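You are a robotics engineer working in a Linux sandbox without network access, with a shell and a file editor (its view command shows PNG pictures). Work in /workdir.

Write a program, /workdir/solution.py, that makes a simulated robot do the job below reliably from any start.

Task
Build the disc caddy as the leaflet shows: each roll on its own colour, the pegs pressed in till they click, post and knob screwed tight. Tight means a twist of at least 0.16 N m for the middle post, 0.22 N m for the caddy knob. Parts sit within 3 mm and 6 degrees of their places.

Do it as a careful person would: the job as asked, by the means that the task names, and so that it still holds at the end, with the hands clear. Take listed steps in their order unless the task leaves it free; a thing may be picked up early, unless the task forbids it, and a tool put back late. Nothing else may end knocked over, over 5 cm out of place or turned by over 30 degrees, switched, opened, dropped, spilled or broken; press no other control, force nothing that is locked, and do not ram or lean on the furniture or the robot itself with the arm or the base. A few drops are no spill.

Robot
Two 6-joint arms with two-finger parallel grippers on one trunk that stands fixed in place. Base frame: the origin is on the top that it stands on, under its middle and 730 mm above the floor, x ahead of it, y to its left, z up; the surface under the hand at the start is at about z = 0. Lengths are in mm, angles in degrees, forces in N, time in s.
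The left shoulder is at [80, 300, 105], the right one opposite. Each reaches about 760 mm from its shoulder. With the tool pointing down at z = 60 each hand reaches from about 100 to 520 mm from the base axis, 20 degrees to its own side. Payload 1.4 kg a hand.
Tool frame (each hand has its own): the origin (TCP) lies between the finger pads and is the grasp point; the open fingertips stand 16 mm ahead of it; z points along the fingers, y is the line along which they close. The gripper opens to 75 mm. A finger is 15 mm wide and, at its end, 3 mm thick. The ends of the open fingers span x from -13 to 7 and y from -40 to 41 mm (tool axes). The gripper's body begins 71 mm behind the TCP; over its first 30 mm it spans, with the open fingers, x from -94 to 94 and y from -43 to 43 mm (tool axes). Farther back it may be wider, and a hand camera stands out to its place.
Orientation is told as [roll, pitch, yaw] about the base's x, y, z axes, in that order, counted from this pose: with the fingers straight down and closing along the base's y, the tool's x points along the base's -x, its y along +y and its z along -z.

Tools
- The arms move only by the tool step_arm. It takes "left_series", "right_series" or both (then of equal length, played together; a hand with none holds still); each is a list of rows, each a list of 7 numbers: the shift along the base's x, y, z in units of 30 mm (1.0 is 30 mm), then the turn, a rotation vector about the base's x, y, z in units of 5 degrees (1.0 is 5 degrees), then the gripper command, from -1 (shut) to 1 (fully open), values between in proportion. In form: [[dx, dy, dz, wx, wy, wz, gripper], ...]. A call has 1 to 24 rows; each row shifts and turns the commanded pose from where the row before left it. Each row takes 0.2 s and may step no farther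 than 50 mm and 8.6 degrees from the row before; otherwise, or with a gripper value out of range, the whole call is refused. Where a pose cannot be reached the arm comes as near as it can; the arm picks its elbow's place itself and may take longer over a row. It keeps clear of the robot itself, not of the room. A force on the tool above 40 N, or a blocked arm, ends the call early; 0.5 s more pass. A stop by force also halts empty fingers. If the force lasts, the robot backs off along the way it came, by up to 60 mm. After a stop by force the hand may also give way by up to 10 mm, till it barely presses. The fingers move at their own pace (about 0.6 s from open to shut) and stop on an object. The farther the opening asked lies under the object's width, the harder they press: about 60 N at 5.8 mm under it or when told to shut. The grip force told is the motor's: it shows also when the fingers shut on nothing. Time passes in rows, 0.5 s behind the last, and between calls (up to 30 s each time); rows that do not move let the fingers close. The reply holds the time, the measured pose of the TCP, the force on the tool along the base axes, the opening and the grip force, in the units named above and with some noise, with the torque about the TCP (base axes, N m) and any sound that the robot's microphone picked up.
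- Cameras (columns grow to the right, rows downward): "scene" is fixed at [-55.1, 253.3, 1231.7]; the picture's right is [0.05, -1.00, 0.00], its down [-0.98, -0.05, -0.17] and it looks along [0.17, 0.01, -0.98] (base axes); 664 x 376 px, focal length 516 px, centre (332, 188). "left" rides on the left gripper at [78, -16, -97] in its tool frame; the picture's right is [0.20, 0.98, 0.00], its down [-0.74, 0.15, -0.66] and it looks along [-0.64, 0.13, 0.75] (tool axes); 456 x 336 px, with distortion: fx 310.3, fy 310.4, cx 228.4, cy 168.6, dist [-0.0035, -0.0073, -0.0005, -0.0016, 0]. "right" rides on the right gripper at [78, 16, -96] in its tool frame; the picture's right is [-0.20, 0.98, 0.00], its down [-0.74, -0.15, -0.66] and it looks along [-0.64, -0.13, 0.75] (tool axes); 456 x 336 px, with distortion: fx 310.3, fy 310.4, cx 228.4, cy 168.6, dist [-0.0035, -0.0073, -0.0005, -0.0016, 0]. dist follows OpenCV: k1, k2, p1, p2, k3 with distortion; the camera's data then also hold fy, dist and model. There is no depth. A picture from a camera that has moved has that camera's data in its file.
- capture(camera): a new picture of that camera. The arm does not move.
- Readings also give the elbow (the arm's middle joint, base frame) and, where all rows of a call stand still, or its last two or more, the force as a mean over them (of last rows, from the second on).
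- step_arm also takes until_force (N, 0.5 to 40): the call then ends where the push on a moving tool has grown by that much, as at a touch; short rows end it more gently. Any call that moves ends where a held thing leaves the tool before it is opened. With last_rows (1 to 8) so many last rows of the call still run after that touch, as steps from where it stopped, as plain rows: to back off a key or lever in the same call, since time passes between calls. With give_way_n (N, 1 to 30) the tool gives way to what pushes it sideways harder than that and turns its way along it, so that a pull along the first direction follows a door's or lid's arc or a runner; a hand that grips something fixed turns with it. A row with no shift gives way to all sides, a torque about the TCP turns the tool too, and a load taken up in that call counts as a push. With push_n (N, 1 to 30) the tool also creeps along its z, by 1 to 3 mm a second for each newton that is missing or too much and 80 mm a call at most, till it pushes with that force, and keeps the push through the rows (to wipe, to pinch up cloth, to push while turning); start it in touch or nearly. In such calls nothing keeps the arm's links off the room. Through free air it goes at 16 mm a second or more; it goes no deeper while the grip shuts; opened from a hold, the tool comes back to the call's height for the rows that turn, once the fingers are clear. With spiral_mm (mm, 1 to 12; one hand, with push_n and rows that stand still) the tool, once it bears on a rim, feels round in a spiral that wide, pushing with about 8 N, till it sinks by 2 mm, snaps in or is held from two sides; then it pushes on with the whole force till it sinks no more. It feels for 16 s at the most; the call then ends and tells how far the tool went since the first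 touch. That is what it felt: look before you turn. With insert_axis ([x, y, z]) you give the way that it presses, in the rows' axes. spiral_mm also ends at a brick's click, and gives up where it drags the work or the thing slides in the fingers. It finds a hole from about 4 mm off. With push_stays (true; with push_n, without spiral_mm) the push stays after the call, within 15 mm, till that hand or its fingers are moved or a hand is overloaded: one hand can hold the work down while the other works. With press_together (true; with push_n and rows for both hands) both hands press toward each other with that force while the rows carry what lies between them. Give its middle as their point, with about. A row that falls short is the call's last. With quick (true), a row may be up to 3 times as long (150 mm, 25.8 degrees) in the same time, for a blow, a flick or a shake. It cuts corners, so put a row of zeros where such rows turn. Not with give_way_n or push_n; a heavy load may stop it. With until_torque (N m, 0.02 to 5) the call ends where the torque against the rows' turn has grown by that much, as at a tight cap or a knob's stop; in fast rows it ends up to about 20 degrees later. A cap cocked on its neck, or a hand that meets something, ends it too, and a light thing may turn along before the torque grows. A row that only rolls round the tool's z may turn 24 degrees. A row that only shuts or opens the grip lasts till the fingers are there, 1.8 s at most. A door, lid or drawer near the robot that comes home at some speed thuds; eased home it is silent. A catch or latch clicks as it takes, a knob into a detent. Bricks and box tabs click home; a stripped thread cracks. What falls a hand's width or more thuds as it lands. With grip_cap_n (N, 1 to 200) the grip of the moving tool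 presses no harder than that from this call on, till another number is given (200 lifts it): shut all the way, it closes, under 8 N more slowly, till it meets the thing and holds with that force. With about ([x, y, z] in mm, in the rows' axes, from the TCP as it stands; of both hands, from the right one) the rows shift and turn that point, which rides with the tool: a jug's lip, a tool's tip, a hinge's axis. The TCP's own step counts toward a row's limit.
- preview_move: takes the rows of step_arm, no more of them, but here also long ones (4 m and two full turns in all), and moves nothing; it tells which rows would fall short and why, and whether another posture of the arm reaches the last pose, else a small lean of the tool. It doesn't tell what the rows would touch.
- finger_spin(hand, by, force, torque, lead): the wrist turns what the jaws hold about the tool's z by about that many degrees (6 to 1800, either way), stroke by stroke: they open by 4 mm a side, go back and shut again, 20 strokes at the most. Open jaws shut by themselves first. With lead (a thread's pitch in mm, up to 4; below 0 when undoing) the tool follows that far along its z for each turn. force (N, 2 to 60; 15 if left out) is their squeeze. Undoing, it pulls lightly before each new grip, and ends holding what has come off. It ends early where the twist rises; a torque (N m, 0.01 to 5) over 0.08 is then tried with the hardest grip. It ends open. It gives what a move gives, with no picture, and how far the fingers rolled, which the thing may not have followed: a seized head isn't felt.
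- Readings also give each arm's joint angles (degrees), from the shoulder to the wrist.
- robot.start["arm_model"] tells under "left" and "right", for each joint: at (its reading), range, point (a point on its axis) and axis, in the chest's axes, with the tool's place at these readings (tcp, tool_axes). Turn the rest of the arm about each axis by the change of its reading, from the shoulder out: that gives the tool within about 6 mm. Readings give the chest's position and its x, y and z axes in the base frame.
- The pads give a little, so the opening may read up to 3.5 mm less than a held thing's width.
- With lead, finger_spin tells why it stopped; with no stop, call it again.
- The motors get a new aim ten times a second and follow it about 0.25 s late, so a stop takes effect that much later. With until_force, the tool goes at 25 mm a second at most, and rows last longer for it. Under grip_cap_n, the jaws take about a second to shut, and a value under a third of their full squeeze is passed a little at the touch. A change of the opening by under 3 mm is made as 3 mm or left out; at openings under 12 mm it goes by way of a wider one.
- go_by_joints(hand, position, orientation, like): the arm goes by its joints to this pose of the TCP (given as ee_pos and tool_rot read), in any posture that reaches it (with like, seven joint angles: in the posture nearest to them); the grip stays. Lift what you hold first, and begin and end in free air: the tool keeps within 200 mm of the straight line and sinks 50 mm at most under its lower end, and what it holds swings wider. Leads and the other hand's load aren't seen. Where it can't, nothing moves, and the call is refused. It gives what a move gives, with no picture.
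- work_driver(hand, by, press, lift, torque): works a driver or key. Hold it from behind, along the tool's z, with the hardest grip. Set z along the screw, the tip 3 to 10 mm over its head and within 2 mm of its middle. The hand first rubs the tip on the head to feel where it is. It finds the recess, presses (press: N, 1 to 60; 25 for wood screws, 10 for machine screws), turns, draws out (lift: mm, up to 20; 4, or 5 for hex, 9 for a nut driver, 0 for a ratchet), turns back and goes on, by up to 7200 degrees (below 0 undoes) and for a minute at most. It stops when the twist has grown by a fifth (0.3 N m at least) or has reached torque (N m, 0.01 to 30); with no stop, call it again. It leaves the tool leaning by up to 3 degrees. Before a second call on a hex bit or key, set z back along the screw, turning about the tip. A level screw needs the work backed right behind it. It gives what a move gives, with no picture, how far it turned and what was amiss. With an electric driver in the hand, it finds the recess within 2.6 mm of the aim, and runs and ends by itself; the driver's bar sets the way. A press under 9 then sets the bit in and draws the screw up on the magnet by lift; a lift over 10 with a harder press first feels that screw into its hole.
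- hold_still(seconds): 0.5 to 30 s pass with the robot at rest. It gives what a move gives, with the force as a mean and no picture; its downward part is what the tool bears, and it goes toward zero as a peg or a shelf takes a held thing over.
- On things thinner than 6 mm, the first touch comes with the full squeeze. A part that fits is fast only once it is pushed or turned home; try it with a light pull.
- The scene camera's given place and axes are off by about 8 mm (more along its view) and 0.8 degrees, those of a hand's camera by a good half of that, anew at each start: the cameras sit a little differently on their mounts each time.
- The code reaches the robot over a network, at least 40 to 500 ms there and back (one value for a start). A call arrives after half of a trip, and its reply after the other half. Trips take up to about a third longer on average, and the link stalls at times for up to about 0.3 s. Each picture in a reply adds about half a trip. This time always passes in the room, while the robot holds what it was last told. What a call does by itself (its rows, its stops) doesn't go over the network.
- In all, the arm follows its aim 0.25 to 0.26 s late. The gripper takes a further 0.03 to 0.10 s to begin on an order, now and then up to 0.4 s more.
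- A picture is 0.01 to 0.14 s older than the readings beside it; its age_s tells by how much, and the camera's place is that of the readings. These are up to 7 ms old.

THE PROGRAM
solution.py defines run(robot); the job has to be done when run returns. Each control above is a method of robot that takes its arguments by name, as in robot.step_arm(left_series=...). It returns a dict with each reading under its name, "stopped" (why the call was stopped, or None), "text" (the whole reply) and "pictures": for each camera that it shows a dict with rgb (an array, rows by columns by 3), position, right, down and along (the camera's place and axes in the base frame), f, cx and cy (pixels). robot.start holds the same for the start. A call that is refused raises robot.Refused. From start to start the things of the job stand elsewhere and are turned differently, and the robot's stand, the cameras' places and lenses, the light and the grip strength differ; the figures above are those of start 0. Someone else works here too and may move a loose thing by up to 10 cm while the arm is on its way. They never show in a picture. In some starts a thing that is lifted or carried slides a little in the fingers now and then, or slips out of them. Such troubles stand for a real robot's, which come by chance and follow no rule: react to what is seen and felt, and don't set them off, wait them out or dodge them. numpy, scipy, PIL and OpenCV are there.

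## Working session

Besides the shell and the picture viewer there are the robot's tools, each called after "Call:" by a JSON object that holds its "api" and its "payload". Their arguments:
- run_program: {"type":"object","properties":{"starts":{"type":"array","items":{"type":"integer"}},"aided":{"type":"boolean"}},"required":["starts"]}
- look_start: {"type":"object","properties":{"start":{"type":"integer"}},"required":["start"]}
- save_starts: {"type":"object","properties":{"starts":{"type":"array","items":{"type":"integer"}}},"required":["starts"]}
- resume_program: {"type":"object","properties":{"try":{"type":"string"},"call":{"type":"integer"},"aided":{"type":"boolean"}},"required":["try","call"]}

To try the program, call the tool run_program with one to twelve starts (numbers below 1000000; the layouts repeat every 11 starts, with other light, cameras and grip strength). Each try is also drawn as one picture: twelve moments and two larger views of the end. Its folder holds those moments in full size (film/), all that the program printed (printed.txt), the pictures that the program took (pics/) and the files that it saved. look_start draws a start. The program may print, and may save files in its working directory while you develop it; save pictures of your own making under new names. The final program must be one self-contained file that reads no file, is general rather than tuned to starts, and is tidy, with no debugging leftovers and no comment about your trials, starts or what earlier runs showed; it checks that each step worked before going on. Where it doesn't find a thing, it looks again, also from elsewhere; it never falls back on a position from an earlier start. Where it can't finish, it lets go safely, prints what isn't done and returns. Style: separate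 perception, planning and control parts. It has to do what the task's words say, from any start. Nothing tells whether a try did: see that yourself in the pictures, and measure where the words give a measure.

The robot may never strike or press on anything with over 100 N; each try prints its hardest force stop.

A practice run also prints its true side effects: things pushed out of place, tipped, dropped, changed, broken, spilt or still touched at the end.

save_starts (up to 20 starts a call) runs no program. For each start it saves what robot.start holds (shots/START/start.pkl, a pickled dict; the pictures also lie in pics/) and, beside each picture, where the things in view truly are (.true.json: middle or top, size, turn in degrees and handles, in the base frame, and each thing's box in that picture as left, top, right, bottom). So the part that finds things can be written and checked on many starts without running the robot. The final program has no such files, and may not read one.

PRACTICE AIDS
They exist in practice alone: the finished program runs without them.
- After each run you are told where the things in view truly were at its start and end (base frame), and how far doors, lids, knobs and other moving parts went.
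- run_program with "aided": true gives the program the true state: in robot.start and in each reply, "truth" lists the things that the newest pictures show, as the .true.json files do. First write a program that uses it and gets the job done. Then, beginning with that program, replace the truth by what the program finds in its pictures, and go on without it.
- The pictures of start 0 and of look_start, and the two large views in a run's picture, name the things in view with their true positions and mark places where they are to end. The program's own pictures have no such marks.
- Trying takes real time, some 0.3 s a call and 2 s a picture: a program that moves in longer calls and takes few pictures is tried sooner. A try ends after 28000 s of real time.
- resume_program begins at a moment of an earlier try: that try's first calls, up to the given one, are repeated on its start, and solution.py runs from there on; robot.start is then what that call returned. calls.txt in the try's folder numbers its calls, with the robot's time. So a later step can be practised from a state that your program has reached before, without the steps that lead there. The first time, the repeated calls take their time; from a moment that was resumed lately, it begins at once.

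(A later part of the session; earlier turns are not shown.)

```bash
cd /workdir && cat src/50_planning.py
```

```text
# ======================================================================================
# Planning
# ======================================================================================

KIT_REACH = 600.0
BETWEEN_ARMS, SELF_GUARD = 65.0, 65.0
ROOM_TO_TAKE, ROOM_TO_LET_GO, AMPLE = 16.0, 8.0, 25.0
PEG_PUSH = 30.0
# Grips on a lying part, told by the pitch that the fingers would have if the part stood
RIGHTING_PITCHES, CARRYING_PITCHES = (70, 60, -50, -60, 50, -43, -70), (90, -90, 75, -75, 105, -105)
# Grips for getting a part out of a corner
STEEP_PITCHES = (-16, -24, -32, -40, 42, 50)


def at_height(pose, height):
    return raised(pose, height - pose[2, 3])


def distance_from_link(points, start, end):
    along = np.clip((points - start) @ (end - start) / length(end - start) ** 2, 0, 1)[:, None]
    return np.linalg.norm(points - start - along * (end - start), axis=1).min()


def distance_from_cylinder(points, x, y, radius, top):
    """The least distance of some points from an upright cylinder; below 0 inside it."""
    side, over = np.hypot(points[:, 0] - x, points[:, 1] - y) - radius, points[:, 2] - top
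    gaps = np.sqrt(np.maximum(side, 0) ** 2 + np.maximum(over, 0) ** 2) + np.minimum(np.maximum(side, over), 0)
    return gaps.min(initial=np.inf)


def load_points(shape, held):
    """Points round a held shape, in the tool's axes."""
    return carry(held, [(x, y, z) + polar(radius, angle) for x, y, radius, *heights in shape.bulk
                        for z in heights for angle in np.arange(0, 360, min(45, 600 / radius))])


def grip_of(kind, pitch):
    """The pose in the tool's axes of an upright part that has the pads on its axis."""
    pose = tool_pose(kind.grip_height * UP, 0, pitch)
    return inverse(shifted(pose, -pose[:3, :3] @ PAD))


def holding(held, foot, yaw):
    """The tool, facing as nearly as it can along yaw, that has a part at the pose foot and at held in its own axes."""
    across = foot[:3, :3].T @ polar(1, yaw + 90)
    return foot @ pose_of(rotation=rot_z(heading(across) - heading(held[1]))) @ inverse(held)


def squared(held):
    """A part's pose in the tool's axes once the pads have centred it."""
    axis = unit(held[:3, 2] * [1, 0, 1])
    return pose_of(held[:3, 3] * [1, 0, 1], np.c_[np.cross([0, 1, 0], axis), [0, 1, 0], axis])


def joint_path(*stations):
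    path = []
    for start, goal in zip(stations, stations[1:]):
        path += list(np.linspace(start, goal, int(abs(goal - start).max() / 3) + 2)[1:])
    return path


def straight_path(model, start, goal):
    """Joint readings along the straight line between two tool poses."""
    step = difference(goal, start)
    count = int(max(length(step[:3]) / 15, length(step[3:]) / 5)) + 1
    return [model.angles(nudged(start, step * (k + 1) / count)) for k in range(count)]


def turning_path(model, start, centre, angle):
    """Joint readings for a turn about the vertical through centre."""
    angles = np.linspace(0, angle, int(abs(angle) / 4) + 2)[1:]
    return [model.angles(swung(start, centre, rot_z(part))) for part in angles]


class Planner:
    """Plans for one arm and its load among what is known, leaving out the things in but."""

    def __init__(self, arm, other, world, load, but):
        self.model, self.allows, self.world, self.but = arm.model, arm.allows, world, but
        self.hand = np.vstack([hand_points(round(arm.opening), 12), load])
        things = world.cylinders(*but)
        self.floor = max(POST.height, *things[:, 3], 0) + 15
        self.other_upper_arm = other.model.links(other.angles)[:2]
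        other_arm = np.linspace(other.model.foot, carry(other.tool, (-110, 0, -160)), 5)
        self.cylinders = np.vstack([things, ROBOT_CYLINDERS, [(x, y, 60, 900) for x, y, _ in other_arm]])

    def clearance(self, pose, points):
        """How far points in the tool's axes stay from the things, the room and the robot itself."""
        points, q = carry(pose, points), self.model.angles(pose)
        if q is None:
            return -99.0
        shoulder, elbow, wrist = self.model.links(q)
        own = distance_from_link(points, shoulder, elbow) - UPPER_ARM_RADIUS
        points = np.vstack([points, carry(wrist, WRIST_MOTOR)])
        other = distance_from_link(points, *self.other_upper_arm) - UPPER_ARM_RADIUS - BETWEEN_ARMS
        least = min(own, other, self.world.room.clearance(points), AMPLE)
        low, high = points.min(0) - AMPLE, points.max(0) + AMPLE
        outside = np.maximum(low[:2] - self.cylinders[:, :2], self.cylinders[:, :2] - high[:2]).max(1)
        for x, y, radius, top in self.cylinders[(outside < self.cylinders[:, 2]) & (self.cylinders[:, 3] > low[2])]:
            least = min(least, distance_from_cylinder(points[points[:, 2] < top + AMPLE], x, y, radius, top))
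        return float(least)

    def permitted(self, pose, heights, opening, push=None):
        """Whether the robot's own guard lets the tool go through heights over a pose, and then push (point, force)."""
        closer = shifted(pose, -polar(3, self.model.bearing(pose[:3, 3])))
        tools = [raised(closer, height) for height in heights]
        if push is not None:
            tools.append(self.model.tool(self.model.chain.pushing(self.model.angles(tools[-1]), *push)))
        points = carry(tools[-1], hand_points(FULL_OPENING))
        if all(distance_from_cylinder(points, *fixed) > SELF_GUARD for fixed in ROBOT_CYLINDERS if fixed[3] > 50):
            return True
        return self.allows(tools, opening)

    def reachable(self, pose, margin=4.0):
        """The pose, tipped outward and untwisted about the tool's point as the wrist needs; None if out of reach."""
        axis = polar(1, self.model.bearing(pose[:3, 3]) - 90)
        for tilt in np.arange(0, 56, 1.5):
            tipped = pose_of(pose[:3, 3], turn(axis * tilt) @ pose[:3, :3])
            q = self.model.angles(tipped)
            excess = 0 if q is None else abs(q[5]) - JOINT_RANGE[5, 1] + margin
            if excess > 0:
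                untwist = math.copysign(1.3 * excess + 0.5, q[5] * self.model.chain.sign)
                tipped = tipped @ pose_of(rotation=rot_z(untwist))
                q = self.model.angles(tipped)
            if joint_margin(q) >= margin:
                return tipped
        return None

    def above(self, pose):
        """The lowest reachable pose over this one at which hand and load are above all things."""
        for _ in range(12):
            tipped = self.reachable(pose)
            lack = 0 if tipped is None else self.floor - carry(tipped, self.hand)[:, 2].min()
            if lack < 1:
                break
            pose = raised(pose, lack + 1)
        return tipped

    def leads_to(self, over, pose):
        """Whether a higher pose is clear and needs little tipping."""
        return over is not None and length(difference(over, pose)[3:]) < 33 and self.clearance(over, self.hand) > 1

    def highest(self, pose, rise):
        """The highest pose, up to rise over this one, that leads to it."""
        options = (self.reachable(raised(pose, height)) for height in np.arange(rise, 0, -12))
        return next((option for option in options if self.leads_to(option, pose)), pose)

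    def lookout(self, lens, pose):
        """A pose somewhat over this one, low enough for the camera to have much of the base in its picture."""
        view = copy.copy(lens)
        for rise in (38, 26, 14):
            over = self.highest(pose, rise)
            view.pose = over @ self.model.mount
            if len(outline(view, self.world.caddy_shape, self.world.base.pose).points) > 200:
                break
        return over

    def gate(self, pose):
        """The pose over this one that is above all things, or else as high as the arm gets there."""
        over = self.above(pose)
        return over if self.leads_to(over, pose) else self.highest(pose, 150)

    def upright_path(self, pose, start, goal):
        """Joint readings on the vertical through a pose from one height of the tool to another."""
        heights = np.linspace(start, goal, int(abs(goal - start) / 12) + 2)[1:]
        poses = [self.reachable(at_height(pose, height), 2.0) for height in heights]
        return [None if pose is None else self.model.angles(pose) for pose in poses]

    def crossing(self, first, last):
        """A short path of joint readings between two high poses that keeps well clear, else the clearest, or None.

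        Near a tight end it is enough to draw away from what is close."""
        ground, model = self.model.foot * [1, 1, 0], self.model
        stations = [model.angles(first), model.angles(last)]
        ends = [(first, self.clearance(first, self.hand) - 1), (last, max(self.clearance(last, self.hand) - 1, 0))]

        def room_at(pose):
            clearance = self.clearance(pose, self.hand)
            leaving = any(clearance > least + length((pose - end)[:3, 3]) / 10 for end, least in ends)
            return AMPLE if leaving else clearance

        @functools.cache
        def room(one, other):
            return min(room_at(model.tool(q)) for q in joint_path(stations[one], stations[other])[::2])

        if room(0, 1) > 12:
            return joint_path(*stations)
        vias = [self.above(tool_pose(ground + polar(reach, bearing) + self.floor * UP, bearing))
                for bearing in range(-90, 91, 20) for reach in (210, 290)]
        stations += [model.angles(via) for via in vias if via is not None]
        chains = [(0, *stops, 1) for count in range(3)
                  for stops in itertools.permutations(range(2, len(stations)), count)]
        chains.sort(key=lambda chain: sum(length((stations[i] - stations[k]) * [2, 1, 1, 0.5, 0.5, 0.3]) + 10
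                                          for i, k in zip(chain, chain[1:])))
        for wanted in (12, 6, 1):
            for chain in chains:
                if all(room(*edge) > wanted for edge in zip(chain, chain[1:])):
                    return joint_path(*(stations[k] for k in chain))
        return None

    def route(self, start, goal):
        """Three legs of joint readings: up from start, across above the things, and down to goal. Or None."""
        first, last = self.gate(start), self.gate(goal)
        across = self.crossing(first, last)
        if across is None:
            return None
        return (self.upright_path(start, start[2, 3], first[2, 3]) if first[2, 3] > start[2, 3] + 1 else [], across,
                self.upright_path(goal, last[2, 3], goal[2, 3]) if last[2, 3] > goal[2, 3] + 1 else [])

    def overhead(self, spot, yaw, pitch, margin=25.0):
        """A pose with the fingers above all things at a spot, or None if it is too close to anything."""
        pose = self.reachable(tool_pose((spot[0], spot[1], self.floor + margin), yaw, pitch))
        clear = pose is not None and self.clearance(pose, hand_points(FULL_OPENING)) > margin - 10
        return pose if clear else None

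    def viewing_pose(self, lens, part, yaw):
        """A pose above all things, facing along yaw if it can, from which the camera sees a part past the fingers."""
        view, hand = copy.copy(lens), hand_points(FULL_OPENING)
        for swing, distance in itertools.product((0, -35, 35, -70, 70, -110, 110, 180), range(0, 200, 15)):
            pose = self.above(tool_pose(part.position - polar(distance, yaw + swing), yaw + swing))
            if pose is not None:
                view.pose = pose @ self.model.mount
                pixels = view.project(carry(part.pose, np.outer(np.linspace(0, part.kind.height, 4), UP)))
                framed = pixels[:, 1].min() > 50 and abs(pixels - view.centre).max() < 150
                if framed and view.shows(pixels).all() and self.clearance(pose, hand) > 8:
                    return pose
        return None

    def parking_pose(self):
        """High up, and swung outward as far as the room allows."""
        foot, sign = self.model.foot, self.model.chain.sign
        poses = [self.reachable(tool_pose(foot + polar(190, sign * bearing) + 160 * UP, sign * bearing, 20))
                 for bearing in range(45, -30, -5)]
        return next((pose for pose in poses if self.clearance(pose, hand_points(FULL_OPENING)) > 20), poses[-1])

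    def survey_poses(self, lens, count, spots=None):
        """Poses from which the hand's camera sees the spots, or the table round this arm, from two sides."""
        foot, room = self.model.foot, self.world.room
        middle = foot if self.world.base.pose is None else self.world.base.position
        if spots is None:
            spots = table_spots((50, room.right), (520, room.left - 40), 30)
            spots = spots[self.world.free(spots, *self.world.things())]
            spots = spots[np.maximum(spans(spots, foot), spans(spots, middle)) < KIT_REACH]
        options, view = [], copy.copy(lens)
        stances = [(190, 0), (190, 14), (260, 14)]
        for bearing, yaw, (reach, pitch) in itertools.product(range(-90, 91, 15), range(-100, 101, 50), stances):
            pose = self.overhead(foot + polar(reach, bearing), bearing + yaw, pitch)
            if pose is not None and length((pose[:3, 3] - middle)[:2]) < KIT_REACH:
                view.pose = pose @ self.model.mount
                ends = [spots, spots + 70 * UP]
                seen = np.all([view.shows(view.project(points), 20) for points in ends], axis=0)
                distance = np.linalg.norm(spots - view.eye, axis=1)
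                options.append((pose, seen * np.clip(1.6 - distance / 560, 0, 1)))
        chosen, need = [], np.ones(len(spots))
        while options and len(chosen) < count:
            pose, gain = options.pop(int(np.argmax([gain @ need for _, gain in options])))
            chosen.append(pose)
            need *= 1 - 0.8 * gain
        return sorted(chosen, key=lambda pose: self.model.bearing(pose[:3, 3]))

    def calibration_poses(self, centre, count):
        """Poses as unlike as can be, from which the camera sees the whole base between the open fingers."""
        model, bearing, options = self.model, self.model.bearing(centre), []
        for yaw, distance, pitch in itertools.product(range(-90, 91, 15), range(50, 351, 25), (0, 15, 30)):
            spot = centre - polar(distance, bearing + yaw)
            pose = self.overhead(spot, bearing + yaw, pitch) if spot[0] < centre[0] + 20 else None
            if pose is not None:
                x, y, depth = carry(inverse(pose @ model.mount), centre + BASE_TOP * UP)
                if abs(x / depth) < 0.25 and -0.3 < y / depth < -0.05:
                    options.append((model.angles(pose), pose, depth))
        options = [option for option in options if option[2] < min(depth for *_, depth in options) + 110]
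        chosen = [min(options, key=lambda option: abs(option[0][5]) + option[2])] if options else []
        while 0 < len(chosen) < count:
            chosen.append(max(options, key=lambda option: min(
                length((option[0] - other[0]) * [1, 1, 1, 1, 1, 0.4]) for other in chosen)))
        return [pose for _, pose, _ in sorted(chosen, key=lambda option: option[0][5])]

    def grasp_merit(self, kind, held, place, yaw, rise, room, rival=-99.0):
        """How good it is to hold a part so at a place and to move it straight up by rise; below 0 by what it lacks.

        The reckoning ends early where it cannot beat the merit of a rival."""
        pose, foot, hand = holding(held, place, yaw), place[:3, 3], hand_points(kind.grip_width + room, 5)
        margin = min(self.model.margin(raised(pose, height)) for height in (0, rise)) - 2.5
        if margin < 0:
            return margin - 2
        failed = any(length(step[:2]) < 40 and length(step[3:]) < 20
                     for step in (difference(pose, setback) for setback in self.world.setbacks))
        merit = 25 + min(margin, 6) - abs(yaw - self.model.bearing(foot)) / 30 - 15 * failed
        if merit + 12 <= rival:
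            return merit
        clearance, over_table = self.clearance(pose, hand) - 2, carry(pose, hand)[:, 2].min() - 1.5
        if min(clearance, over_table) < 0:
            return min(clearance, over_table)
        merit += min(clearance, 12)
        if merit <= rival:
            return merit
        eye, middle = carry(pose, self.model.mount[:3, 3]), carry(place, np.outer([0.05, 0.3, 0.6], kind.height * UP))
        near = [thing for thing in self.world.things(*self.but) if length(thing.position - foot) < 220]
        return merit - 4 * np.mean(np.any([thing.shape.blocks(thing.pose, middle, eye, 3) for thing in near], axis=0))

    def best_yaw(self, kind, held, place, rise, room, depth=4.0, push=None):
        """The merit and the yaw of the best way to hold a part at a place."""
        yaws = [self.model.bearing(place[:3, 3]) + twist for twist in sorted(range(-130, 131, 5), key=abs)]
        yaws = [yaw for yaw in yaws if abs(polar(1, yaw + 90) @ place[:3, 2]) < 0.05]
        while True:
            best = (-99.0, 0.0)
            for yaw in yaws:
                best = max(best, (self.grasp_merit(kind, held, place, yaw, rise, room, best[0]), yaw))
            pose = holding(held, place, best[1])
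            if best[0] < -2 or self.permitted(pose, (rise, -depth), kind.grip_width + room, push):
                return best
            yaws.remove(best[1])

    def taking(self, part, held):
        return self.best_yaw(part.kind, held, part.pose, 15, ROOM_TO_TAKE)

    @functools.cache
    def taking_merit(self, part, pitch):
        return self.taking(part, grip_of(part.kind, pitch))[0]

    def giving(self, kind, held, foot):
        if foot[2] < 1:
            return self.best_yaw(kind, held, pose_of(foot), 15, ROOM_TO_LET_GO)
        ending = (0, (held[:3, 3], PEG_PUSH)) if kind is PEG else ()
        return self.best_yaw(kind, held, pose_of(foot), kind.entry + 5, ROOM_TO_LET_GO, *ending)

    @functools.cache
    def giving_merit(self, kind, pitch, foot):
        return self.giving(kind, grip_of(kind, pitch), np.array(foot))[0]

    def widest_stroke(self, kind, held, foot):
        """The first and the last yaw of the widest clockwise turn that the hand can give a part."""
        def free(yaw):
            return (self.grasp_merit(kind, held, pose_of(foot), yaw, 2, ROOM_TO_TAKE) > 0
                    and self.permitted(holding(held, pose_of(foot), yaw), (2, -2), kind.grip_width + ROOM_TO_TAKE))

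        yaws = self.model.bearing(foot) + np.arange(105, -106, -7.5)
        runs = [list(run) for good, run in itertools.groupby(yaws, free) if good]
        return max(((run[0], run[-1]) for run in runs), key=lambda ends: ends[0] - ends[1], default=(0, 0))

    def best_strokes(self, kind, foot):
        """The grip with which a part is best screwed down, and the first and the last yaw of its strokes."""
        options = [(pitch, *self.widest_stroke(kind, grip_of(kind, pitch), foot)) for pitch in kind.pitches]
        pitch, first, last = max(options, key=lambda option: (option[1] - option[2]) * (1 - option[0] / 60))
        return grip_of(kind, pitch), first, last

    def best_grip(self, part, goal, steep=False):
        """The grip with which a part is best taken and stood upright at goal, or None."""
        kind, best, rank = part.kind, None, 0.0
        for k, pitch in enumerate(STEEP_PITCHES if steep else RIGHTING_PITCHES if part.lying else kind.pitches):
            grip, merit = grip_of(kind, pitch), self.taking_merit(part, pitch)
            if merit - 1.5 * k > rank:
                merit = min(merit, self.giving_merit(kind, pitch, tuple(goal)))
            if merit - 1.5 * k > rank:
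                best, rank = grip, merit - 1.5 * k
        note("grip", kind.name, None if best is None else round(math.degrees(math.asin(-best[0, 2]))), round(rank))  # DEV
        return best

    def turning_round(self, part, spots):
        """How to lay a fallen part where it can be stood up: the grip, its new pose and the tool's. Or None."""
        kind = part.kind
        merits = {pitch: self.taking_merit(part, pitch) for pitch in CARRYING_PITCHES}
        least = max(min(max(merits.values()) - 1, 0), -4)
        grips = [grip_of(kind, pitch) for pitch, merit in merits.items() if merit > least]
        for spot, angle in itertools.product(spots, range(0, 360, 30)):
            laid = replace(part, pose=shifted(kind.resting(polar(1, angle)), spot))
            if not self.world.ground(laid.cylinders, kind.radius + 12, part).any():
                for grip in grips:
                    merit, yaw = self.taking(laid, grip)
                    if merit > 0 and self.best_grip(laid, spot) is not None:
                        return grip, laid.pose, holding(grip, raised(laid.pose, -2), yaw)
        return None

    def free_spots(self, part, taker):
        """Places among the kit's own things with room for a part, those handy for this arm and one at taker first."""
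        spots = self.world.kit_area(20.0)
        things = np.vstack([self.world.cylinders(part), ROBOT_CYLINDERS])
        room = (spans(spots[:, None], things) - things[:, 2]).min(1) - part.kind.radius
        strain = np.max([abs(spans(spots, foot) - 330) for foot in (self.model.foot, taker)], 0)
        cost = strain - 4 * np.minimum(room, 40)
        return [spots[k] for k in np.argsort(cost) if room[k] > 15]
```

```bash
cd /workdir && cat src/60_control.py; cat mk.sh; cat nt.sh
```

```text
# ======================================================================================
# Control: moving one arm
# ======================================================================================

ROW_UNITS = np.array([30, 30, 30, 5, 5, 5])


def jaw_value(opening):
    return float(np.clip(2 * opening / FULL_OPENING - 1, -1, 1))


class Trouble(Exception):
    """A step did not go as planned."""


class Arm:
    """One arm, moved in terms of where its tool truly is."""

    FRICTION_BAND = np.array([0.22, 0.33, 0.28, 0.28, 0.24, 0.3])

    def __init__(self, robot, side):
        self.robot, self.side, self.reading = robot, side, robot.start
        self.chain = Chain(side)
        first = View(robot.start["pictures"][side])
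        self.model = ArmModel(self.chain, find_mount(first, inverse(self.read_pose) @ first.pose, self.opening))
        self.lens = self.masked(first, 0.0)
        self.calibrated = self.clicked = False
        self.cast = np.zeros(3)
        self.jaw = 1.0
        self.lead = np.zeros(6)
        self.command = self.read_pose

    def read(self, name):
        return np.array(self.reading[f"{self.side}_{name}"], float)

    @property
    def read_pose(self):
        rotation = Rotation.from_euler("xyz", self.read("tool_rot"), degrees=True).as_matrix()
        return pose_of(self.read("ee_pos"), rotation @ TOOL_DOWN)

    @property
    def angles(self):
        return self.chain.inverse(self.read_pose)

    @property
    def tool(self):
        return self.model.tool(self.angles)

    @property
    def opening(self):
        return float(self.read("opening"))

    @property
    def hindered(self):
        """Whether the last call was cut short, or a link touched something."""
        return bool(self.reading["stopped"]) or "leant on" in self.reading["text"]

    @property
    def strain(self):
        """How far the commanded pose lies beyond the measured one."""
        return difference(self.command, self.read_pose)

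    def masked(self, view, opening):
        view = view.seen_from(self.model.mount)
        view.hide(corners.reshape(8, 3) for corners in hand_sections(opening, HAND_BOXES[:1]))
        return view

    def look(self):
        view = self.masked(View(self.robot.capture(camera=self.side)["pictures"][self.side]), self.opening)
        view.angles, view.cast = self.angles, self.cast
        view.pose = self.model.camera(view.angles)
        return view

    def revise(self, views):
        """Bring earlier views up to date with the model."""
        for view in views:
            view.pose, view.cast = self.model.camera(view.angles), self.cast
        return views

    def allows(self, tools, opening):
        """Whether the robot's guard against meeting itself lets the tool have these poses."""
        via = shifted(tools[0], polar(120, self.model.bearing(tools[0][:3, 3])))
        angles = [self.model.angles(tool) for tool in tools]
        if any(q is None for q in angles):
            return False
        poses = [self.command, via, *map(self.chain.forward, angles)]
        rows = [[*(difference(after, before) / ROW_UNITS).tolist(), jaw_value(opening)]
                for before, after in zip(poses, poses[1:])]
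        text = self.robot.preview_move(**{f"{self.side}_series": rows})["text"]
        short = re.search(r"fall short: row ([\d, ]+)", text)
        return short is None or short[1].strip() == "1" or "would meet" not in text

    def send(self, steps, **options):
        """Play steps (shift in mm, turn in degrees). Gives the reason for an early end, or None."""
        for first in range(0, len(steps), 24):
            batch = np.array(steps[first:first + 24], float)
            rows = [[*row, self.jaw] for row in (batch / ROW_UNITS).tolist()]
            self.reading = self.robot.step_arm(**{f"{self.side}_series": rows}, **options)
            self.clicked |= any(sound in str(self.reading.get("heard")) for sound in ("snap", "click"))
            rebased = self.reading["stopped"] or "out of reach" in self.reading["text"]
            self.command = self.read_pose if rebased else functools.reduce(nudged, batch, self.command)
            if self.reading["stopped"]:
                break
        return self.reading["stopped"]

    def follow(self, path, pace=40.0, rest=0, **options):
        """Go through joint readings at up to pace mm a row, each joint's aim leading by its friction band."""
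        if any(q is None for q in path):
            raise Trouble("a pose is out of reach")
        path = np.array([self.angles, *path])
        aims, lead = [path[0] + self.lead], self.lead
        for before, after in zip(path, path[1:]):
            lead = np.clip(lead + 0.7 * (after - before), -self.FRICTION_BAND, self.FRICTION_BAND)
            aims.append(after + lead)
        poses = [self.chain.forward(q) for q in aims]
        steps = [difference(after, before) for before, after in zip(poses, poses[1:])]
        run = np.cumsum([0] + [max(length(step[:3]) / pace, length(step[3:]) / min(pace / 2, 8)) + 1e-6
                               for step in steps])
        for count in itertools.count(1):
            speeds = np.minimum(1, np.minimum(np.arange(1, count + 1) / 2, np.arange(count, 0, -1) / 2.5))
            if speeds.sum() >= run[-1]:
                break
        stops = np.r_[0, np.cumsum(speeds)] * run[-1] / speeds.sum()
        poses = [self.chain.forward(q) for q in np.array([np.interp(stops, run, q) for q in np.array(aims).T]).T]
        steps = [difference(after, before) for before, after in zip(poses, poses[1:])]
        stopped = self.send(steps + [np.zeros(6)] * rest, **options)
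        self.lead = np.clip(aims[-1] - self.angles, -self.FRICTION_BAND, self.FRICTION_BAND)
        return stopped

    def glide(self, goal, pace=25.0, **options):
        """Go straight to a pose."""
        return self.follow(straight_path(self.model, self.tool, goal), pace, **options)

    def settle(self, goal, point=(0, 0, 0), tolerance=0.6, tries=8):
        """Correct the pose until a point of the tool is within tolerance across. Gives what is left."""
        slack = self.strain
        for attempt in range(tries + 1):
            miss = carry(goal, point) - carry(self.tool, point)
            turned = length(difference(goal, self.tool)[3:])
            note('  settle', miss, round(turned, 2))  # DEV
            if attempt == tries or length(miss[:2]) < tolerance and abs(miss[2]) < tolerance + 0.7 and turned < 0.8:
                return length(miss[:2])
            if self.glide(goal) or attempt > 0 and self.read("ft_force")[2] > 16 and miss[2] < -3:
                if not self.reading["stopped"]:
                    self.ease(slack)
                raise Trouble("the hand is held back")

    def press(self, point, forces):
        """Push straight down at a point of the tool, harder and harder, till a click is heard or the tool sinks."""
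        aims = [self.chain.forward(self.chain.pushing(self.angles, point, force)) for force in (0, *forces)]
        for before, after in zip(aims, aims[1:]):
            stopped = self.send([difference(after, before) / 2] * 2 + [np.zeros(6)])
            moved = difference(self.read_pose, aims[0])
            note("press", moved, self.read("ft_force"), self.clicked)  # DEV
            if self.clicked or stopped or length(moved[:2]) > 4 or moved[2] < -6.5:
                break

    def ease(self, slack):
        """Take back a push: go back to the strain that the arm had in free air."""
        step = slack - self.strain
        count = int(max(length(step[:3]) / 10, length(step[3:]) / 4)) + 1
        self.send([step / count] * count)

    def travel(self, legs):
        if legs is None:
            raise Trouble("no clear way to a pose")
        for leg in filter(None, legs):
            if leg[-1] is not None and abs(leg[-1] - self.angles).max() < 0.7:
                continue
            stopped = self.follow(leg, rest=1)
            if stopped or length(difference(self.model.tool(leg[-1]), self.tool)[:3]) > 25:
                raise Trouble(f"stopped on the way: {stopped or 'out of reach'}")

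    def holds_something(self):
        """Shut the jaws, and tell whether anything is between them."""
        self.jaw = -1.0
        for _ in range(3):
            if not self.send([np.zeros(6)] * 8):
                break
        return self.opening > 4

    def set_jaws(self, opening, **options):
        self.jaw = jaw_value(opening)
        self.send([np.zeros(6)], **options)


#!/bin/bash
# usage: mk.sh [RUN CK CALL] [extra.py] -> solution.py with the development log
cd /workdir; cat src/*.py $4 devlog.py > solution.py
if [ -n "$1" ]; then echo "RESUME = ('$1', '$2', $3)" >> solution.py; else echo "RESUME = None" >> solution.py; fi
python -m py_compile solution.py
#!/bin/bash
# nt.sh RUN pattern [width]
grep -v settle runs/$1/notes.txt | grep -E "$2" | cut -c1-${3:-170}
```

```bash
cd /workdir && cat src/70_skills.py
```

```text
# ======================================================================================
# Control: what one arm can do
# ======================================================================================

GUARD = 22.0
NEIGHBOURHOOD = 135.0
SEARCH_PATTERN = [(0, 0), (0, 0), (-1.5, 0), (1.5, 0), (0, 1.4), (0, -1.4), (-3, 0), (3, 0), (0, 0)]
TURNING_SQUEEZE, SNUG, WRIST_FRICTION = 15.0, 0.15, 0.12
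PEG_ON_RIM = 11.5


class Worker:
    """An arm with its camera and what it holds: the part, and that part's pose in the tool's axes."""

    def __init__(self, arm, other, world):
        self.arm, self.other, self.world = arm, other, world
        self.part = self.held = self.gripped = self.slack = None
        self.seat, self.yaw, self.awkward = np.eye(4), 0.0, False

    def planner(self, *but):
        load = np.zeros((0, 3)) if self.part is None else load_points(self.part.shape, self.held)
        return Planner(self.arm, self.other, self.world, load, but)

    # ---- Moving and looking about

    @property
    def carried(self):
        return Thing(self.part.shape, self.arm.tool @ self.held)

    @contextlib.contextmanager
    def aiming_at(self, pose):
        """After trouble at a pose or on the way to it, the planner will prefer other poses."""
        try:
            yield
        except (Trouble, self.arm.robot.Refused):
            self.world.setbacks.append(pose)
            raise

    def go(self, goal):
        if goal is None:
            raise Trouble("a pose is out of reach")
        with self.aiming_at(goal):
            self.arm.travel(self.planner().route(self.arm.tool, goal))

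    def sink_to(self, goal, **options):
        """Go down the vertical through a pose."""
        with self.aiming_at(goal):
            self.arm.follow(self.planner().upright_path(goal, self.arm.tool[2, 3], goal[2, 3]), 20, 1, **options)
            if self.arm.hindered or self.arm.tool[2, 3] > goal[2, 3] + 25:
                raise Trouble("something is in the way down")

    def rise(self):
        self.go(self.planner().gate(self.arm.tool))

    def park(self):
        self.go(self.planner().parking_pose())

    def views_from(self, poses):
        views = []
        for pose in poses:
            try:
                self.arm.travel(self.planner().route(self.arm.tool, pose))
            except Trouble:
                continue
            views.append(self.arm.look().without([] if self.part is None else [self.carried]))
        if views and not self.arm.calibrated:
            self.arm.cast = colour_cast(views)
        return self.arm.revise(views)

    def scan(self, count, spots=None):
        """Pictures of some spots, or of all the table round this arm."""
        self.rise()
        if self.part is None:
            self.arm.set_jaws(0)
        return self.views_from(self.planner().survey_poses(self.arm.lens, count, spots))

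    def calibrate(self, centre):
        """Learn the arm's errors and its camera's cast by looking at the base from all round. Gives the views."""
        arm, world = self.arm, self.world
        self.rise()
        arm.set_jaws(FULL_OPENING)
        views = self.views_from(self.planner().calibration_poses(centre, 8))
        sightings = [(view.angles, world.sight_base(view)) for view in views]
        sightings = [sighting for sighting in sightings if sighting[1] is not None]
        if len(sightings) < 4:
            raise Trouble("the base cannot be seen well enough")
        model, base, misfits = arm.model.calibrated(sightings)
        note("calibrated", arm.side, len(sightings), model.errors, base[:3, 3], misfits)  # DEV
        if np.median(misfits) > 10:
            raise Trouble("the views of the base do not agree")
        if world.base.pose is None:
            world.set_base(base)
        elif length(base[:3, 3] - world.base.position) > 60:
            world.base_in_doubt = True
            raise Trouble("the arms do not see the base in the same place")
        else:
            model = model.shifted_to(base, world.base.pose)
        arm.model, arm.calibrated = model, True
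        return arm.revise(views)

    # ---- Taking and letting go

    def sight(self, part, reach):
        """A loose part's pose as the camera has it now."""
        seen = self.world.locate(self.arm.look(), part, reach)
        if seen is None:
            self.world.lose(part)
            raise Trouble(f"the {part.kind.name} is not where it was")
        return seen

    def pick(self, part, grip):
        """Grip a loose part, and lift it a little."""
        def grasp_at(pose):
            return holding(grip, pose_of(pose[:3, 3], part.pose[:3, :3]), yaw)

        arm, kind, planner = self.arm, part.kind, self.planner(part)
        _, yaw = planner.taking(part, grip)
        opening = kind.grip_width + ROOM_TO_TAKE
        self.go(planner.viewing_pose(arm.masked(arm.lens, opening), part, yaw))
        arm.set_jaws(opening, grip_cap_n=kind.squeeze)
        over_pads = kind.radius if part.lying else kind.height - kind.grip_height
        self.go(planner.reachable(raised(grasp_at(self.sight(part, 16)), over_pads + 18)))
        with self.aiming_at(arm.tool):
            self.sink_to(grasp_at(self.sight(part, 8)), until_force=GUARD)
            for _ in range(3):
                seen = self.sight(part, 5)
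                grasp = grasp_at(seen)
                miss = length(carry(grasp, PAD) - carry(arm.tool, PAD))
                note("grasp miss", miss, difference(grasp, arm.tool)[3:])  # DEV
                arm.settle(grasp, PAD, 0.9, 3)
                if miss < 3:
                    break
        held = inverse(arm.tool) @ seen
        arm.set_jaws(0)
        note("opening", arm.opening, arm.read("finger_force"), "held", held[:3, 3])  # DEV
        if abs(arm.opening - kind.grip_width + 1) > 4:
            part.last_seen = part.position
            self.world.take_up(part)
            raise Trouble(f"the fingers did not get the {kind.name}")
        self.part, self.awkward = part, False
        self.held = self.gripped = squared(held)
        self.world.take_up(part)
        if arm.glide(raised(arm.tool, 15), 12):
            raise Trouble(f"the {kind.name} did not come up")

    def release(self):
        """Open the fingers on a part that stands at its seat."""
        part, self.part = self.part, None
        part.pose = self.seat @ pose_of(max(self.gap, 0) * UP)
        self.relax()
        self.arm.set_jaws(part.kind.grip_width + ROOM_TO_LET_GO)

    def relax(self):
        if self.slack is not None:
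            self.arm.ease(self.slack)
        self.slack = None

    def back_off(self):
        """After trouble: stop pushing, give up a part that is no longer in the fingers, and rise."""
        arm = self.arm
        self.relax()
        if self.part is None:
            if arm.jaw == -1 and arm.opening > 5:
                arm.set_jaws(arm.opening + 12)
        elif arm.holds_something():
            self.held = self.gripped = self.world.search_held(arm.look(), arm.tool, self.part, self.gripped)
        else:
            self.part.last_seen, self.part = carry(arm.tool, self.held[:3, 3]), None
        self.rise()

    # ---- Bringing a part to its seat

    @property
    def gap(self):
        """How far the foot of the held part is above the seat."""
        return (inverse(self.seat) @ self.arm.tool @ self.held)[2, 3]

    def over_seat(self, gap):
        return holding(self.held, self.seat @ pose_of(gap * UP), self.yaw)

    def require_grip(self, good, complaint):
        if not good:
            self.awkward = True
            raise Trouble(f"the {self.part.kind.name} {complaint}")

    def check_load(self, view):
        """Measure the held part, starting from how it was gripped or had last clearly slid."""
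        held = self.world.locate_held(view, self.arm.tool, self.part, self.gripped)
        if held is None:
            raise Trouble(f"the {self.part.kind.name} is not seen in the fingers")
        self.held = held
        if length(difference(held, self.gripped)[:3]) > 3:
            self.gripped = held

    def align(self):
        """Measure the held part and the base in one picture."""
        view = self.arm.look()
        self.check_load(view)
        base = self.world.locate_base(view, self.carried)
        if base is None:
            self.world.base_in_doubt = True
            raise Trouble("the base is not where it was")
        self.seat = base @ pose_of(self.part.seat)

    def bring(self, yaw=None):
        """Carry the held part to just above where it meets the caddy."""
        kind, planner = self.part.kind, self.planner()
        self.seat = self.world.base.pose @ pose_of(self.part.seat)
        merit, self.yaw = planner.giving(kind, self.held, self.seat[:3, 3]) if yaw is None else (1, yaw)
        note("bring", kind.name, round(merit), "twist", round(self.yaw - self.arm.model.bearing(self.seat[:3, 3])))  # DEV
        self.require_grip(merit > -1.5, "cannot be brought to its place in this grip")
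        self.go(planner.lookout(self.arm.lens, self.over_seat(kind.entry + 7)))
        self.align()
        self.sink_to(self.over_seat(kind.entry + 7))
        self.hover()

    def hover(self, shift=(0, 0)):
        """Line the held part up just above where it meets the caddy, shifted ahead and to the left."""
        for _ in range(3):
            self.align()
            self.seat = shifted(self.seat, rot_z(self.yaw) @ (*shift, 0))
            goal, foot = self.over_seat(self.part.kind.entry + 4.5), self.held[:3, 3]
            miss = length((carry(goal, foot) - carry(self.arm.tool, foot))[:2])
            self.arm.settle(goal, foot)
            note("aligned", round(miss, 1), (inverse(self.seat) @ self.arm.tool @ self.held)[:3, 3])  # DEV
            if miss < 4:
                break

    def lower(self, gaps):
        """Go down through heights above the seat, until something holds the part up."""
        self.slack = self.arm.strain
        for gap in gaps:
            stopped = self.arm.glide(self.over_seat(gap), 8, rest=1)
            note("down", gap, (inverse(self.seat) @ self.arm.tool @ self.held)[:3, 3], self.arm.read("ft_force"))  # DEV
            if stopped:
                raise Trouble(f"stopped on the way down: {stopped}")
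            if self.gap > max(gap, 0) + 5.5:
                break

    def tries(self):
        """Yield with the held part over its seat; if asked for more, lift it off the rim and hover beside that."""
        for attempt, shift in enumerate(SEARCH_PATTERN):
            if attempt:
                note("rim", (inverse(self.seat) @ self.arm.tool @ self.held)[:3, 3])  # DEV
                self.relax()
                self.arm.glide(self.over_seat(self.gap + 5))
                self.hover(shift)
            yield
        raise Trouble(f"the {self.part.kind.name} does not go down")

    def seek(self, gaps, goal):
        """Lower the held part until its gap is under goal."""
        for _ in self.tries():
            self.lower(gaps)
            if self.gap < goal:
                return

    def put_down(self, spot):
        """Stand the held part on the table."""
        part, planner = self.part, self.planner()
        self.seat = pose_of(spot)
        _, self.yaw = planner.giving(part.kind, self.held, spot)
        self.go(planner.reachable(self.over_seat(50)))
        self.check_load(self.arm.look())
        self.sink_to(self.over_seat(12))
        self.arm.settle(self.over_seat(10), self.held[:3, 3], 1.5, 3)
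        self.lower([3, -6])
        self.release()
        part.pose = standing(spot)
        self.sight(part, 8)

    def lay_down(self, goal):
        """Lower the held part, however it hangs, toward a pose of the tool till it meets the table, and let go."""
        arm, planner = self.arm, self.planner()
        self.go(planner.gate(goal))
        arm.follow(planner.upright_path(goal, arm.tool[2, 3], goal[2, 3]), 20, 1, until_force=GUARD / 2)
        arm.set_jaws(arm.opening + ROOM_TO_TAKE)
        self.part.last_seen, self.part = self.carried.position, None

    def confirm(self, part, gap, below, above):
        """Look whether a part that has been let go stands where it should. Gives its pose and its gap."""
        found = self.world.locate_seated(self.arm.look(), part, gap)
        if found is None or length(found[1][:2]) > 2.5 or length(found[1][3:5]) > 4 or not below < found[1][2] < above:
            raise Trouble(f"the {part.kind.name} does not sit right")
        return found[0], found[1][2]

    def set_in(self):
        """Put the held part into its pocket or over the rod."""
        part, entry = self.part, self.part.kind.entry
        self.bring()
        self.seek([entry - 6, *np.arange(entry - 16, 5, -12), 2, -2.5], 3)
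        self.release()
        self.confirm(part, 0, -6, 8)
        self.world.set_mounted(part)

    def press(self, forces):
        self.arm.ease(self.slack)
        self.arm.press(self.held[:3, 3], forces)
        note("pressed", (inverse(self.seat) @ self.arm.tool @ self.held)[:3, 3], self.arm.clicked or None)  # DEV

    def enter_socket(self):
        """Find the socket's hole: there a light push makes the peg sink, to well below the rim.

        A hard push on the rim would swing the peg out of the fingers, so in doubt it gets only a moderate one."""
        rim = PEG_ON_RIM
        for _ in self.tries():
            self.lower([3])
            start = self.gap
            rim = min(max(rim, start), PEG_ON_RIM + 3)
            for forces, depth_before, sinking in (((9, 14), 1, 1.8), ((19, 24), 5, 3.2)):
                if self.gap > rim - depth_before:
                    break
                self.press(forces)
                if self.arm.clicked or self.gap < min(rim - 6, start - sinking):
                    return

    def grip_anew(self):
        """Take a fresh hold of a peg that stands in its socket, as it may have slid up between the pads."""
        self.relax()
        self.arm.set_jaws(PEG.grip_width + ROOM_TO_LET_GO)
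        self.arm.settle(self.over_seat(4), PAD, 1.0, 3)
        self.slack = self.arm.strain
        if not self.arm.holds_something():
            raise Trouble("the peg is not between the fingers")

    def press_in(self):
        """Press the held peg into its socket till it clicks."""
        arm, part = self.arm, self.part
        self.bring()
        arm.clicked = False
        with self.aiming_at(arm.tool):
            self.enter_socket()
            for attempt in range(3):
                skidded = length((self.carried.position - self.seat[:3, 3])[:2]) > (3.5 if attempt else 6)
                if arm.clicked or skidded:
                    break
                if attempt:
                    self.grip_anew()
                self.press(range(19, 45, 5))
            if not arm.clicked:
                raise Trouble("the peg did not click")
        self.release()
        self.world.set_mounted(part)

    # ---- Screwing

    def turn_to(self, yaw, centre, pace=40.0, **options):
        """Turn the hand about the vertical through centre. Gives the reason for an early end, or None."""
        arm, bearing = self.arm, self.arm.model.bearing(centre)
        twist = (yaw_of(arm.tool) - bearing + 180) % 360 - 180
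        return arm.follow(turning_path(arm.model, arm.tool, centre, yaw - bearing - twist), pace, **options)

    def start_thread(self):
        """Set the held part on its thread and give it a first turn."""
        part, kind = self.part, self.part.kind
        foot = carry(self.world.base.pose, part.seat + (kind.entry + 4) * UP)
        first, last = self.planner().widest_stroke(kind, self.held, foot)
        note("first stroke", first, last)  # DEV
        self.require_grip(abs(self.arm.opening - kind.grip_width) < 5, "hangs by its thin end")
        self.require_grip(first - last > 40, "cannot be turned in this grip")
        self.bring(min(first - 5, (first + last) / 2 + 60))
        self.seek([kind.entry - 5, kind.catch - 5], kind.catch + 4)
        self.turn_to(max(last, self.yaw - 120), self.seat[:3, 3], 15, until_torque=SNUG)
        note("started", (inverse(self.seat) @ self.arm.tool @ self.held)[:3, 3], self.arm.read("ft_force"))  # DEV
        self.release()
        part.threaded = True

    def tighten(self, kind, centre, first, last):
        """Turn on in small steps, reading the twist at rest. Gives whether it has passed the tight one for sure."""
        twists = []
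        for yaw in np.arange(first - 3, max(last, first - 75), -2.5):
            self.turn_to(yaw, centre, 6, rest=2)
            twists.append(self.arm.read("wrist_torque")[2] - WRIST_FRICTION)
            if twists[-1] > kind.tight + 0.08:
                break
        note("twists", np.array(twists) + WRIST_FRICTION)  # DEV
        return max(twists) > kind.tight + 0.03

    def screw_tight(self, part):
        """Turn a part that has caught its thread down to its seat, stroke by stroke, and tighten it."""
        arm, kind = self.arm, part.kind
        grip, first, last = self.planner(part).best_strokes(kind, part.position)
        opening, gap = kind.grip_width + ROOM_TO_TAKE, part.position[2] - part.seat[2]
        note("strokes", first, last, grip[:3, 2])  # DEV
        arm.set_jaws(opening)
        self.go(self.planner().reachable(raised(holding(grip, pose_of(part.position), first), 25)))
        foot, gap = self.confirm(part, gap, -3, kind.catch + 5)
        self.sink_to(holding(grip, pose_of(foot[:3, 3]), first), until_force=GUARD)
        snug = False
        for stroke in range(int((kind.catch + 4) / THREAD_LEAD * 360 / (first - last)) + 4):
            if snug or stroke % 3 == 0:
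                foot, gap = self.confirm(part, gap, -4, kind.catch + 5)
            centre = foot[:3, 3]
            arm.settle(holding(grip, pose_of(centre), first), PAD, 1.0, 3)
            arm.set_jaws(0, grip_cap_n=200 if snug else TURNING_SQUEEZE)
            tight = snug and self.tighten(kind, centre, first, last)
            stopped = not snug and self.turn_to(last, centre, until_torque=SNUG)
            note("stroke", stroke, snug, bool(stopped), round(yaw_of(arm.tool) - first), arm.read("wrist_torque"), arm.read("ft_force"), arm.opening)  # DEV
            arm.set_jaws(opening)
            if tight and gap < 4:
                return self.world.set_mounted(part)
            snug = bool(stopped)
            self.turn_to(first, centre)
        raise Trouble(f"the {kind.name} does not get tight")
```

```bash
cd /workdir && cat devlog.py; ls runs/078_start196/pics | tail -n 50 | tr '\n' ' '; ls runs/078_start196/film; awk '{print $1,$2,$4}' runs/078_start196/calls.txt | sed -n '840,1153p' | awk '{if($3!=p){if(p!="")print f"-"l, t, p, n; f=$1; t=$2; n=0}; p=$3; l=$1; n++} END{print f"-"l,t,p,n}' | tr '\n' ';'
```

```text
# ---- development log (not part of the final program)
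import pickle as _pk, traceback as _tb, time as _time
LOG = []
NOTES = open('notes.txt', 'w')
def note(*a):
    with np.printoptions(precision=2, suppress=True, linewidth=200):
        print(f'[{_Proxy.calls + _Proxy.base} p{_Proxy.pics} t{_Proxy.t:.0f}]', *a, file=NOTES, flush=True)
def peaks(scores, spots, apart, count):
    """The indices of the best spots that lie apart."""
    scores, found = scores.copy(), []
    while len(found) < count and scores.max() > 0:
        found.append(int(scores.argmax()))
        scores[np.linalg.norm(spots - spots[found[-1]], axis=1) < apart] = 0
    return found
class _Proxy:
    calls = 0; pics = 0; t = 0; base = 0
    def __init__(s, r): s._r = r
    def __getattr__(s, n):
        a = getattr(s._r, n)
        if not callable(a) or isinstance(a, type): return a
        def f(**k):
            _Proxy.calls += 1
            r = a(**k); _Proxy.t = r.get('time', _Proxy.t)
            if n == 'capture': _Proxy.pics += 1
            LOG.append(dict(kind=n, n=_Proxy.calls, pic=_Proxy.pics, args=k, r={x: y for x, y in r.items() if x != 'pictures'},
                            meta={c: {x: y for x, y in p.items() if x != 'rgb'} for c, p in (r.get('pictures') or {}).items()}))
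            ex = [l for l in r.get('text', '').split('\n') if l and not l.startswith(('left_', 'right_', 'chest', 'time', 'left joints', 'right joints', 'stops so far'))]
            if n != 'capture' and (ex or r.get('stopped')): note('  !', n, ex)
            return r
        return f
_look = Arm.look
def _logged_look(self):
    v = _look(self); v.index = _Proxy.pics
    LOG.append(dict(kind='view', pic=v.index, side=self.side, angles=v.angles, pose=v.pose.copy(), opening=self.opening, mount=self.model.mount, errors=self.model.errors))
    return v
Arm.look = _logged_look
_fit_pose = fit_pose
def fit_pose(view, shape, pose, *a, **k):
    f = _fit_pose(view, shape, pose, *a, **k)
    names = {id(x.shape): x.name for x in [POST, PEG, LID, COLLAR, KNOB, *ROLLS.values()]}; names[id(BASE_SHAPE)] = 'base'; names[id(RACK_SHAPE)] = 'rack'
    if hasattr(view, 'index'):
        name = names.get(id(shape), 'base' if shape.pieces[0] is BASE_SHAPE.pieces[0] else 'rack')
        LOG.append(dict(kind='fit', pic=view.index, name=name, cam=view.pose.copy(), prior=pose.copy(), pose=f.pose.copy(), support=f.support, count=f.count,
                        px=outline(view, shape, f.pose, a[1] if len(a) > 1 else k.get('others', ()), 4).pixels.astype(np.float16)))
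    return f
_run = run
def run(robot):
    t0 = _time.time()
    try: _run(_Proxy(robot))
    except Exception:
        note(_tb.format_exc()); print(_tb.format_exc()[-120:])
        import gc
        for o in gc.get_objects():
            if type(o) is Job: checkpoint(o, 'crash'); break
    finally:
        note('real', _time.time() - t0, 'cpu', _time.process_time())
        _pk.dump((robot.start, LOG), open('log.pkl', 'wb'))
def checkpoint(job, name, **extra):
    arms = [job.builder.arm, job.helper.arm]; robot = job.robot; readings = [a.reading for a in arms]; job.robot = None
    for a in arms: a.robot = None; a.reading = {k: v for k, v in a.reading.items() if k != 'pictures'}
    class P(_pk.Pickler):
        def persistent_id(s, o): return o.__name__ if isinstance(o, type) and globals().get(o.__name__) is o and o.__module__ == Job.__module__ else None
    with open(f'ck_{name}.pkl', 'wb') as f: P(f).dump((job, extra))
    job.robot = robot
    for a, d in zip(arms, readings): a.robot = robot; a.reading = d
    note('CHECKPOINT', name, 'call', _Proxy.calls + _Proxy.base)
def restore(robot, run, name):
    class U(_pk.Unpickler):
        def persistent_load(s, n): return globals()[n]
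    job, extra = U(open(f'/workdir/runs/{run}/ck_{name}.pkl', 'rb')).load()
    kinds = {k.name: k for k in [POST, PEG, LID, COLLAR, KNOB, *ROLLS.values()]}
    for p in job.world.parts: p.kind = kinds[p.kind.name]; p.shape = p.kind.shape
    job.world.base.shape = BASE_SHAPE; job.world.rack.shape = RACK_SHAPE; job.robot = robot
    job.world.room.__dict__.setdefault('berth', 12.0)
    for a in (job.builder.arm, job.helper.arm): a.robot = robot; a.reading = robot.start
    return job, extra
_Job = Job.__init__
def _job_init(s, robot):
    if not RESUME: _Job(s, robot)
Job.__init__ = _job_init
def resumed(robot, job):
    if not RESUME: return job
    _Proxy.base = RESUME[2]
    job = restore(robot, *RESUME[:2])[0]
    if job.world.base.pose is not None: Job.survey = lambda s: None
    return job
831_left.json 831_left.png 855_left.json 855_left.png 858_left.json 858_left.png 860_left.json 860_left.png 866_left.json 866_left.png 868_left.json 868_left.png 878_left.json 878_left.png 897_left.json 897_left.png 900_left.json 900_left.png 902_left.json 902_left.png 909_left.json 909_left.png 911_left.json 911_left.png 926_left.json 926_left.png 931_left.json 931_left.png 934_left.json 934_left.png 936_left.json 936_left.png 938_left.json 938_left.png 945_left.json 945_left.png 947_left.json 947_left.png 957_left.json 957_left.png 977_right.json 977_right.png 980_right.json 980_right.png 986_left.json 986_left.png 988_left.json 988_left.png 990_left.json 990_left.png 00_0s.png
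01_43s.png
02_118s.png
03_181s.png
04_252s.png
05_364s.png
06_504s.png
07_690s.png
08_944s.png
09_1104s.png
10_1293s.png
11_1483s.png
840-844 1171.1 step_arm 5;845-845 1181.8 capture 1;846-847 1184.1 step_arm 2;848-848 1186.7 capture 1;849-849 1189.5 step_arm 1;850-850 1189.8 capture 1;851-856 1191.2 step_arm 6;857-857 1201.1 capture 1;858-858 1203.6 step_arm 1;859-859 1203.9 capture 1;860-873 1205.8 step_arm 14;874-874 1222.0 capture 1;875-877 1224.9 step_arm 3;878-878 1228.4 capture 1;879-880 1230.7 step_arm 2;881-881 1233.1 capture 1;882-882 1235.3 step_arm 1;883-883 1235.5 capture 1;884-884 1236.9 step_arm 1;885-885 1237.1 capture 1;886-891 1238.5 step_arm 6;892-892 1247.4 capture 1;893-893 1249.6 step_arm 1;894-894 1249.8 capture 1;895-903 1251.5 step_arm 9;904-904 1261.9 capture 1;905-906 1264.1 step_arm 2;907-921 1268.2 preview_move 15;922-923 1277.4 step_arm 2;924-924 1278.8 capture 1;925-926 1281.4 step_arm 2;927-927 1283.6 capture 1;928-931 1286.0 step_arm 4;932-932 1293.1 capture 1;933-933 1295.0 step_arm 1;934-934 1295.2 capture 1;935-935 1297.3 step_arm 1;936-936 1297.5 capture 1;937-938 1302.5 step_arm 2;939-986 1306.6 preview_move 48;987-988 1333.4 step_arm 2;989-989 1338.5 capture 1;990-990 1340.4 step_arm 1;991-991 1340.7 capture 1;992-992 1342.8 step_arm 1;993-993 1343.0 capture 1;994-994 1347.8 step_arm 1;995-1024 1349.6 preview_move 30;1025-1026 1367.8 step_arm 2;1027-1027 1369.0 capture 1;1028-1032 1371.8 step_arm 5;1033-1060 1380.9 preview_move 28;1061-1063 1395.3 step_arm 3;1064-1064 1401.5 capture 1;1065-1065 1403.3 step_arm 1;1066-1066 1403.6 capture 1;1067-1067 1407.3 step_arm 1;1068-1068 1407.5 capture 1;1069-1070 1413.4 step_arm 2;1071-1103 1416.3 preview_move 33;1104-1105 1435.9 step_arm 2;1106-1106 1437.1 capture 1;1107-1111 1439.6 step_arm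 5;1112-1145 1449.2 preview_move 34;1146-1147 1470.6 step_arm 2;1148-1148 1471.8 capture 1;1149-1153 1474.7 step_arm 5;
```

```bash
cd /workdir && ./mk.sh && echo built
```

```text
built
```

Call:
{"api": "run_program", "payload": {"starts": [196], "aided": true}}

```text
start 196: the program ran to its end; ended at 1680 s after 1074 calls; force stops 0; side effects: none; picture: runs/079_start196/film.png
truly, at the start (base frame, mm): caddy base middle [260.0, 47.0, 18.0], turned -88.0 degrees; disc roll middle [294.0, -179.0, 24.0], turned 75.0 degrees; disc roll middle [154.0, -114.0, 24.0], turned 102.0 degrees; disc roll middle [291.0, -107.0, 24.0], turned 88.0 degrees; disc roll middle [168.0, -195.0, 24.0], turned 83.0 degrees; disc roll middle [396.0, -104.0, 24.0], turned 94.0 degrees; caddy lid middle [482.0, 301.0, 13.0], turned 99.0 degrees; brass collar middle [375.0, -166.0, 8.0], turned 85.0 degrees; guide peg middle [189.0, 338.0, 48.0], turned 74.0 degrees; guide peg middle [177.0, 299.0, 48.0], turned 74.0 degrees; guide peg middle [166.0, 261.0, 48.0], turned 74.0 degrees; guide peg middle [155.0, 222.0, 48.0], turned 74.0 degrees; guide peg middle [235.0, 324.0, 48.0], turned 74.0 degrees; guide peg middle [223.0, 286.0, 48.0], turned 74.0 degrees; guide peg middle [212.0, 247.0, 48.0], turned 74.0 degrees; guide peg middle [201.0, 209.0, 48.0], turned 74.0 degrees
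truly, at the end (base frame, mm): caddy base middle [260.0, 47.0, 18.0], turned -89.0 degrees; disc roll middle [204.0, 46.0, 46.0], turned 133.0 degrees; disc roll middle [244.0, -8.0, 46.0], turned 45.0 degrees; disc roll middle [309.0, 14.0, 46.0], turned 74.0 degrees; disc roll middle [305.0, 82.0, 46.0], turned 82.0 degrees; disc roll middle [242.0, 101.0, 46.0], turned 111.0 degrees; caddy lid middle [261.0, 47.0, 127.0], turned 47.0 degrees; brass collar middle [260.0, 46.0, 148.0], turned 129.0 degrees; guide peg middle [343.0, 79.0, 64.0], turned -54.0 degrees; guide peg middle [317.0, -21.0, 64.0], turned -83.0 degrees; guide peg middle [255.0, 135.0, 64.0], turned 116.0 degrees; guide peg middle [344.0, 19.0, 64.0], turned -101.0 degrees; guide peg middle [209.0, 119.0, 64.0], turned 42.0 degrees; guide peg middle [313.0, 118.0, 64.0], turned 69.0 degrees; middle post middle [260.0, 47.0, 94.0], turned 170.0 degrees; caddy knob middle [260.0, 47.0, 175.0], turned -51.0 degrees
The caddy is built.
```

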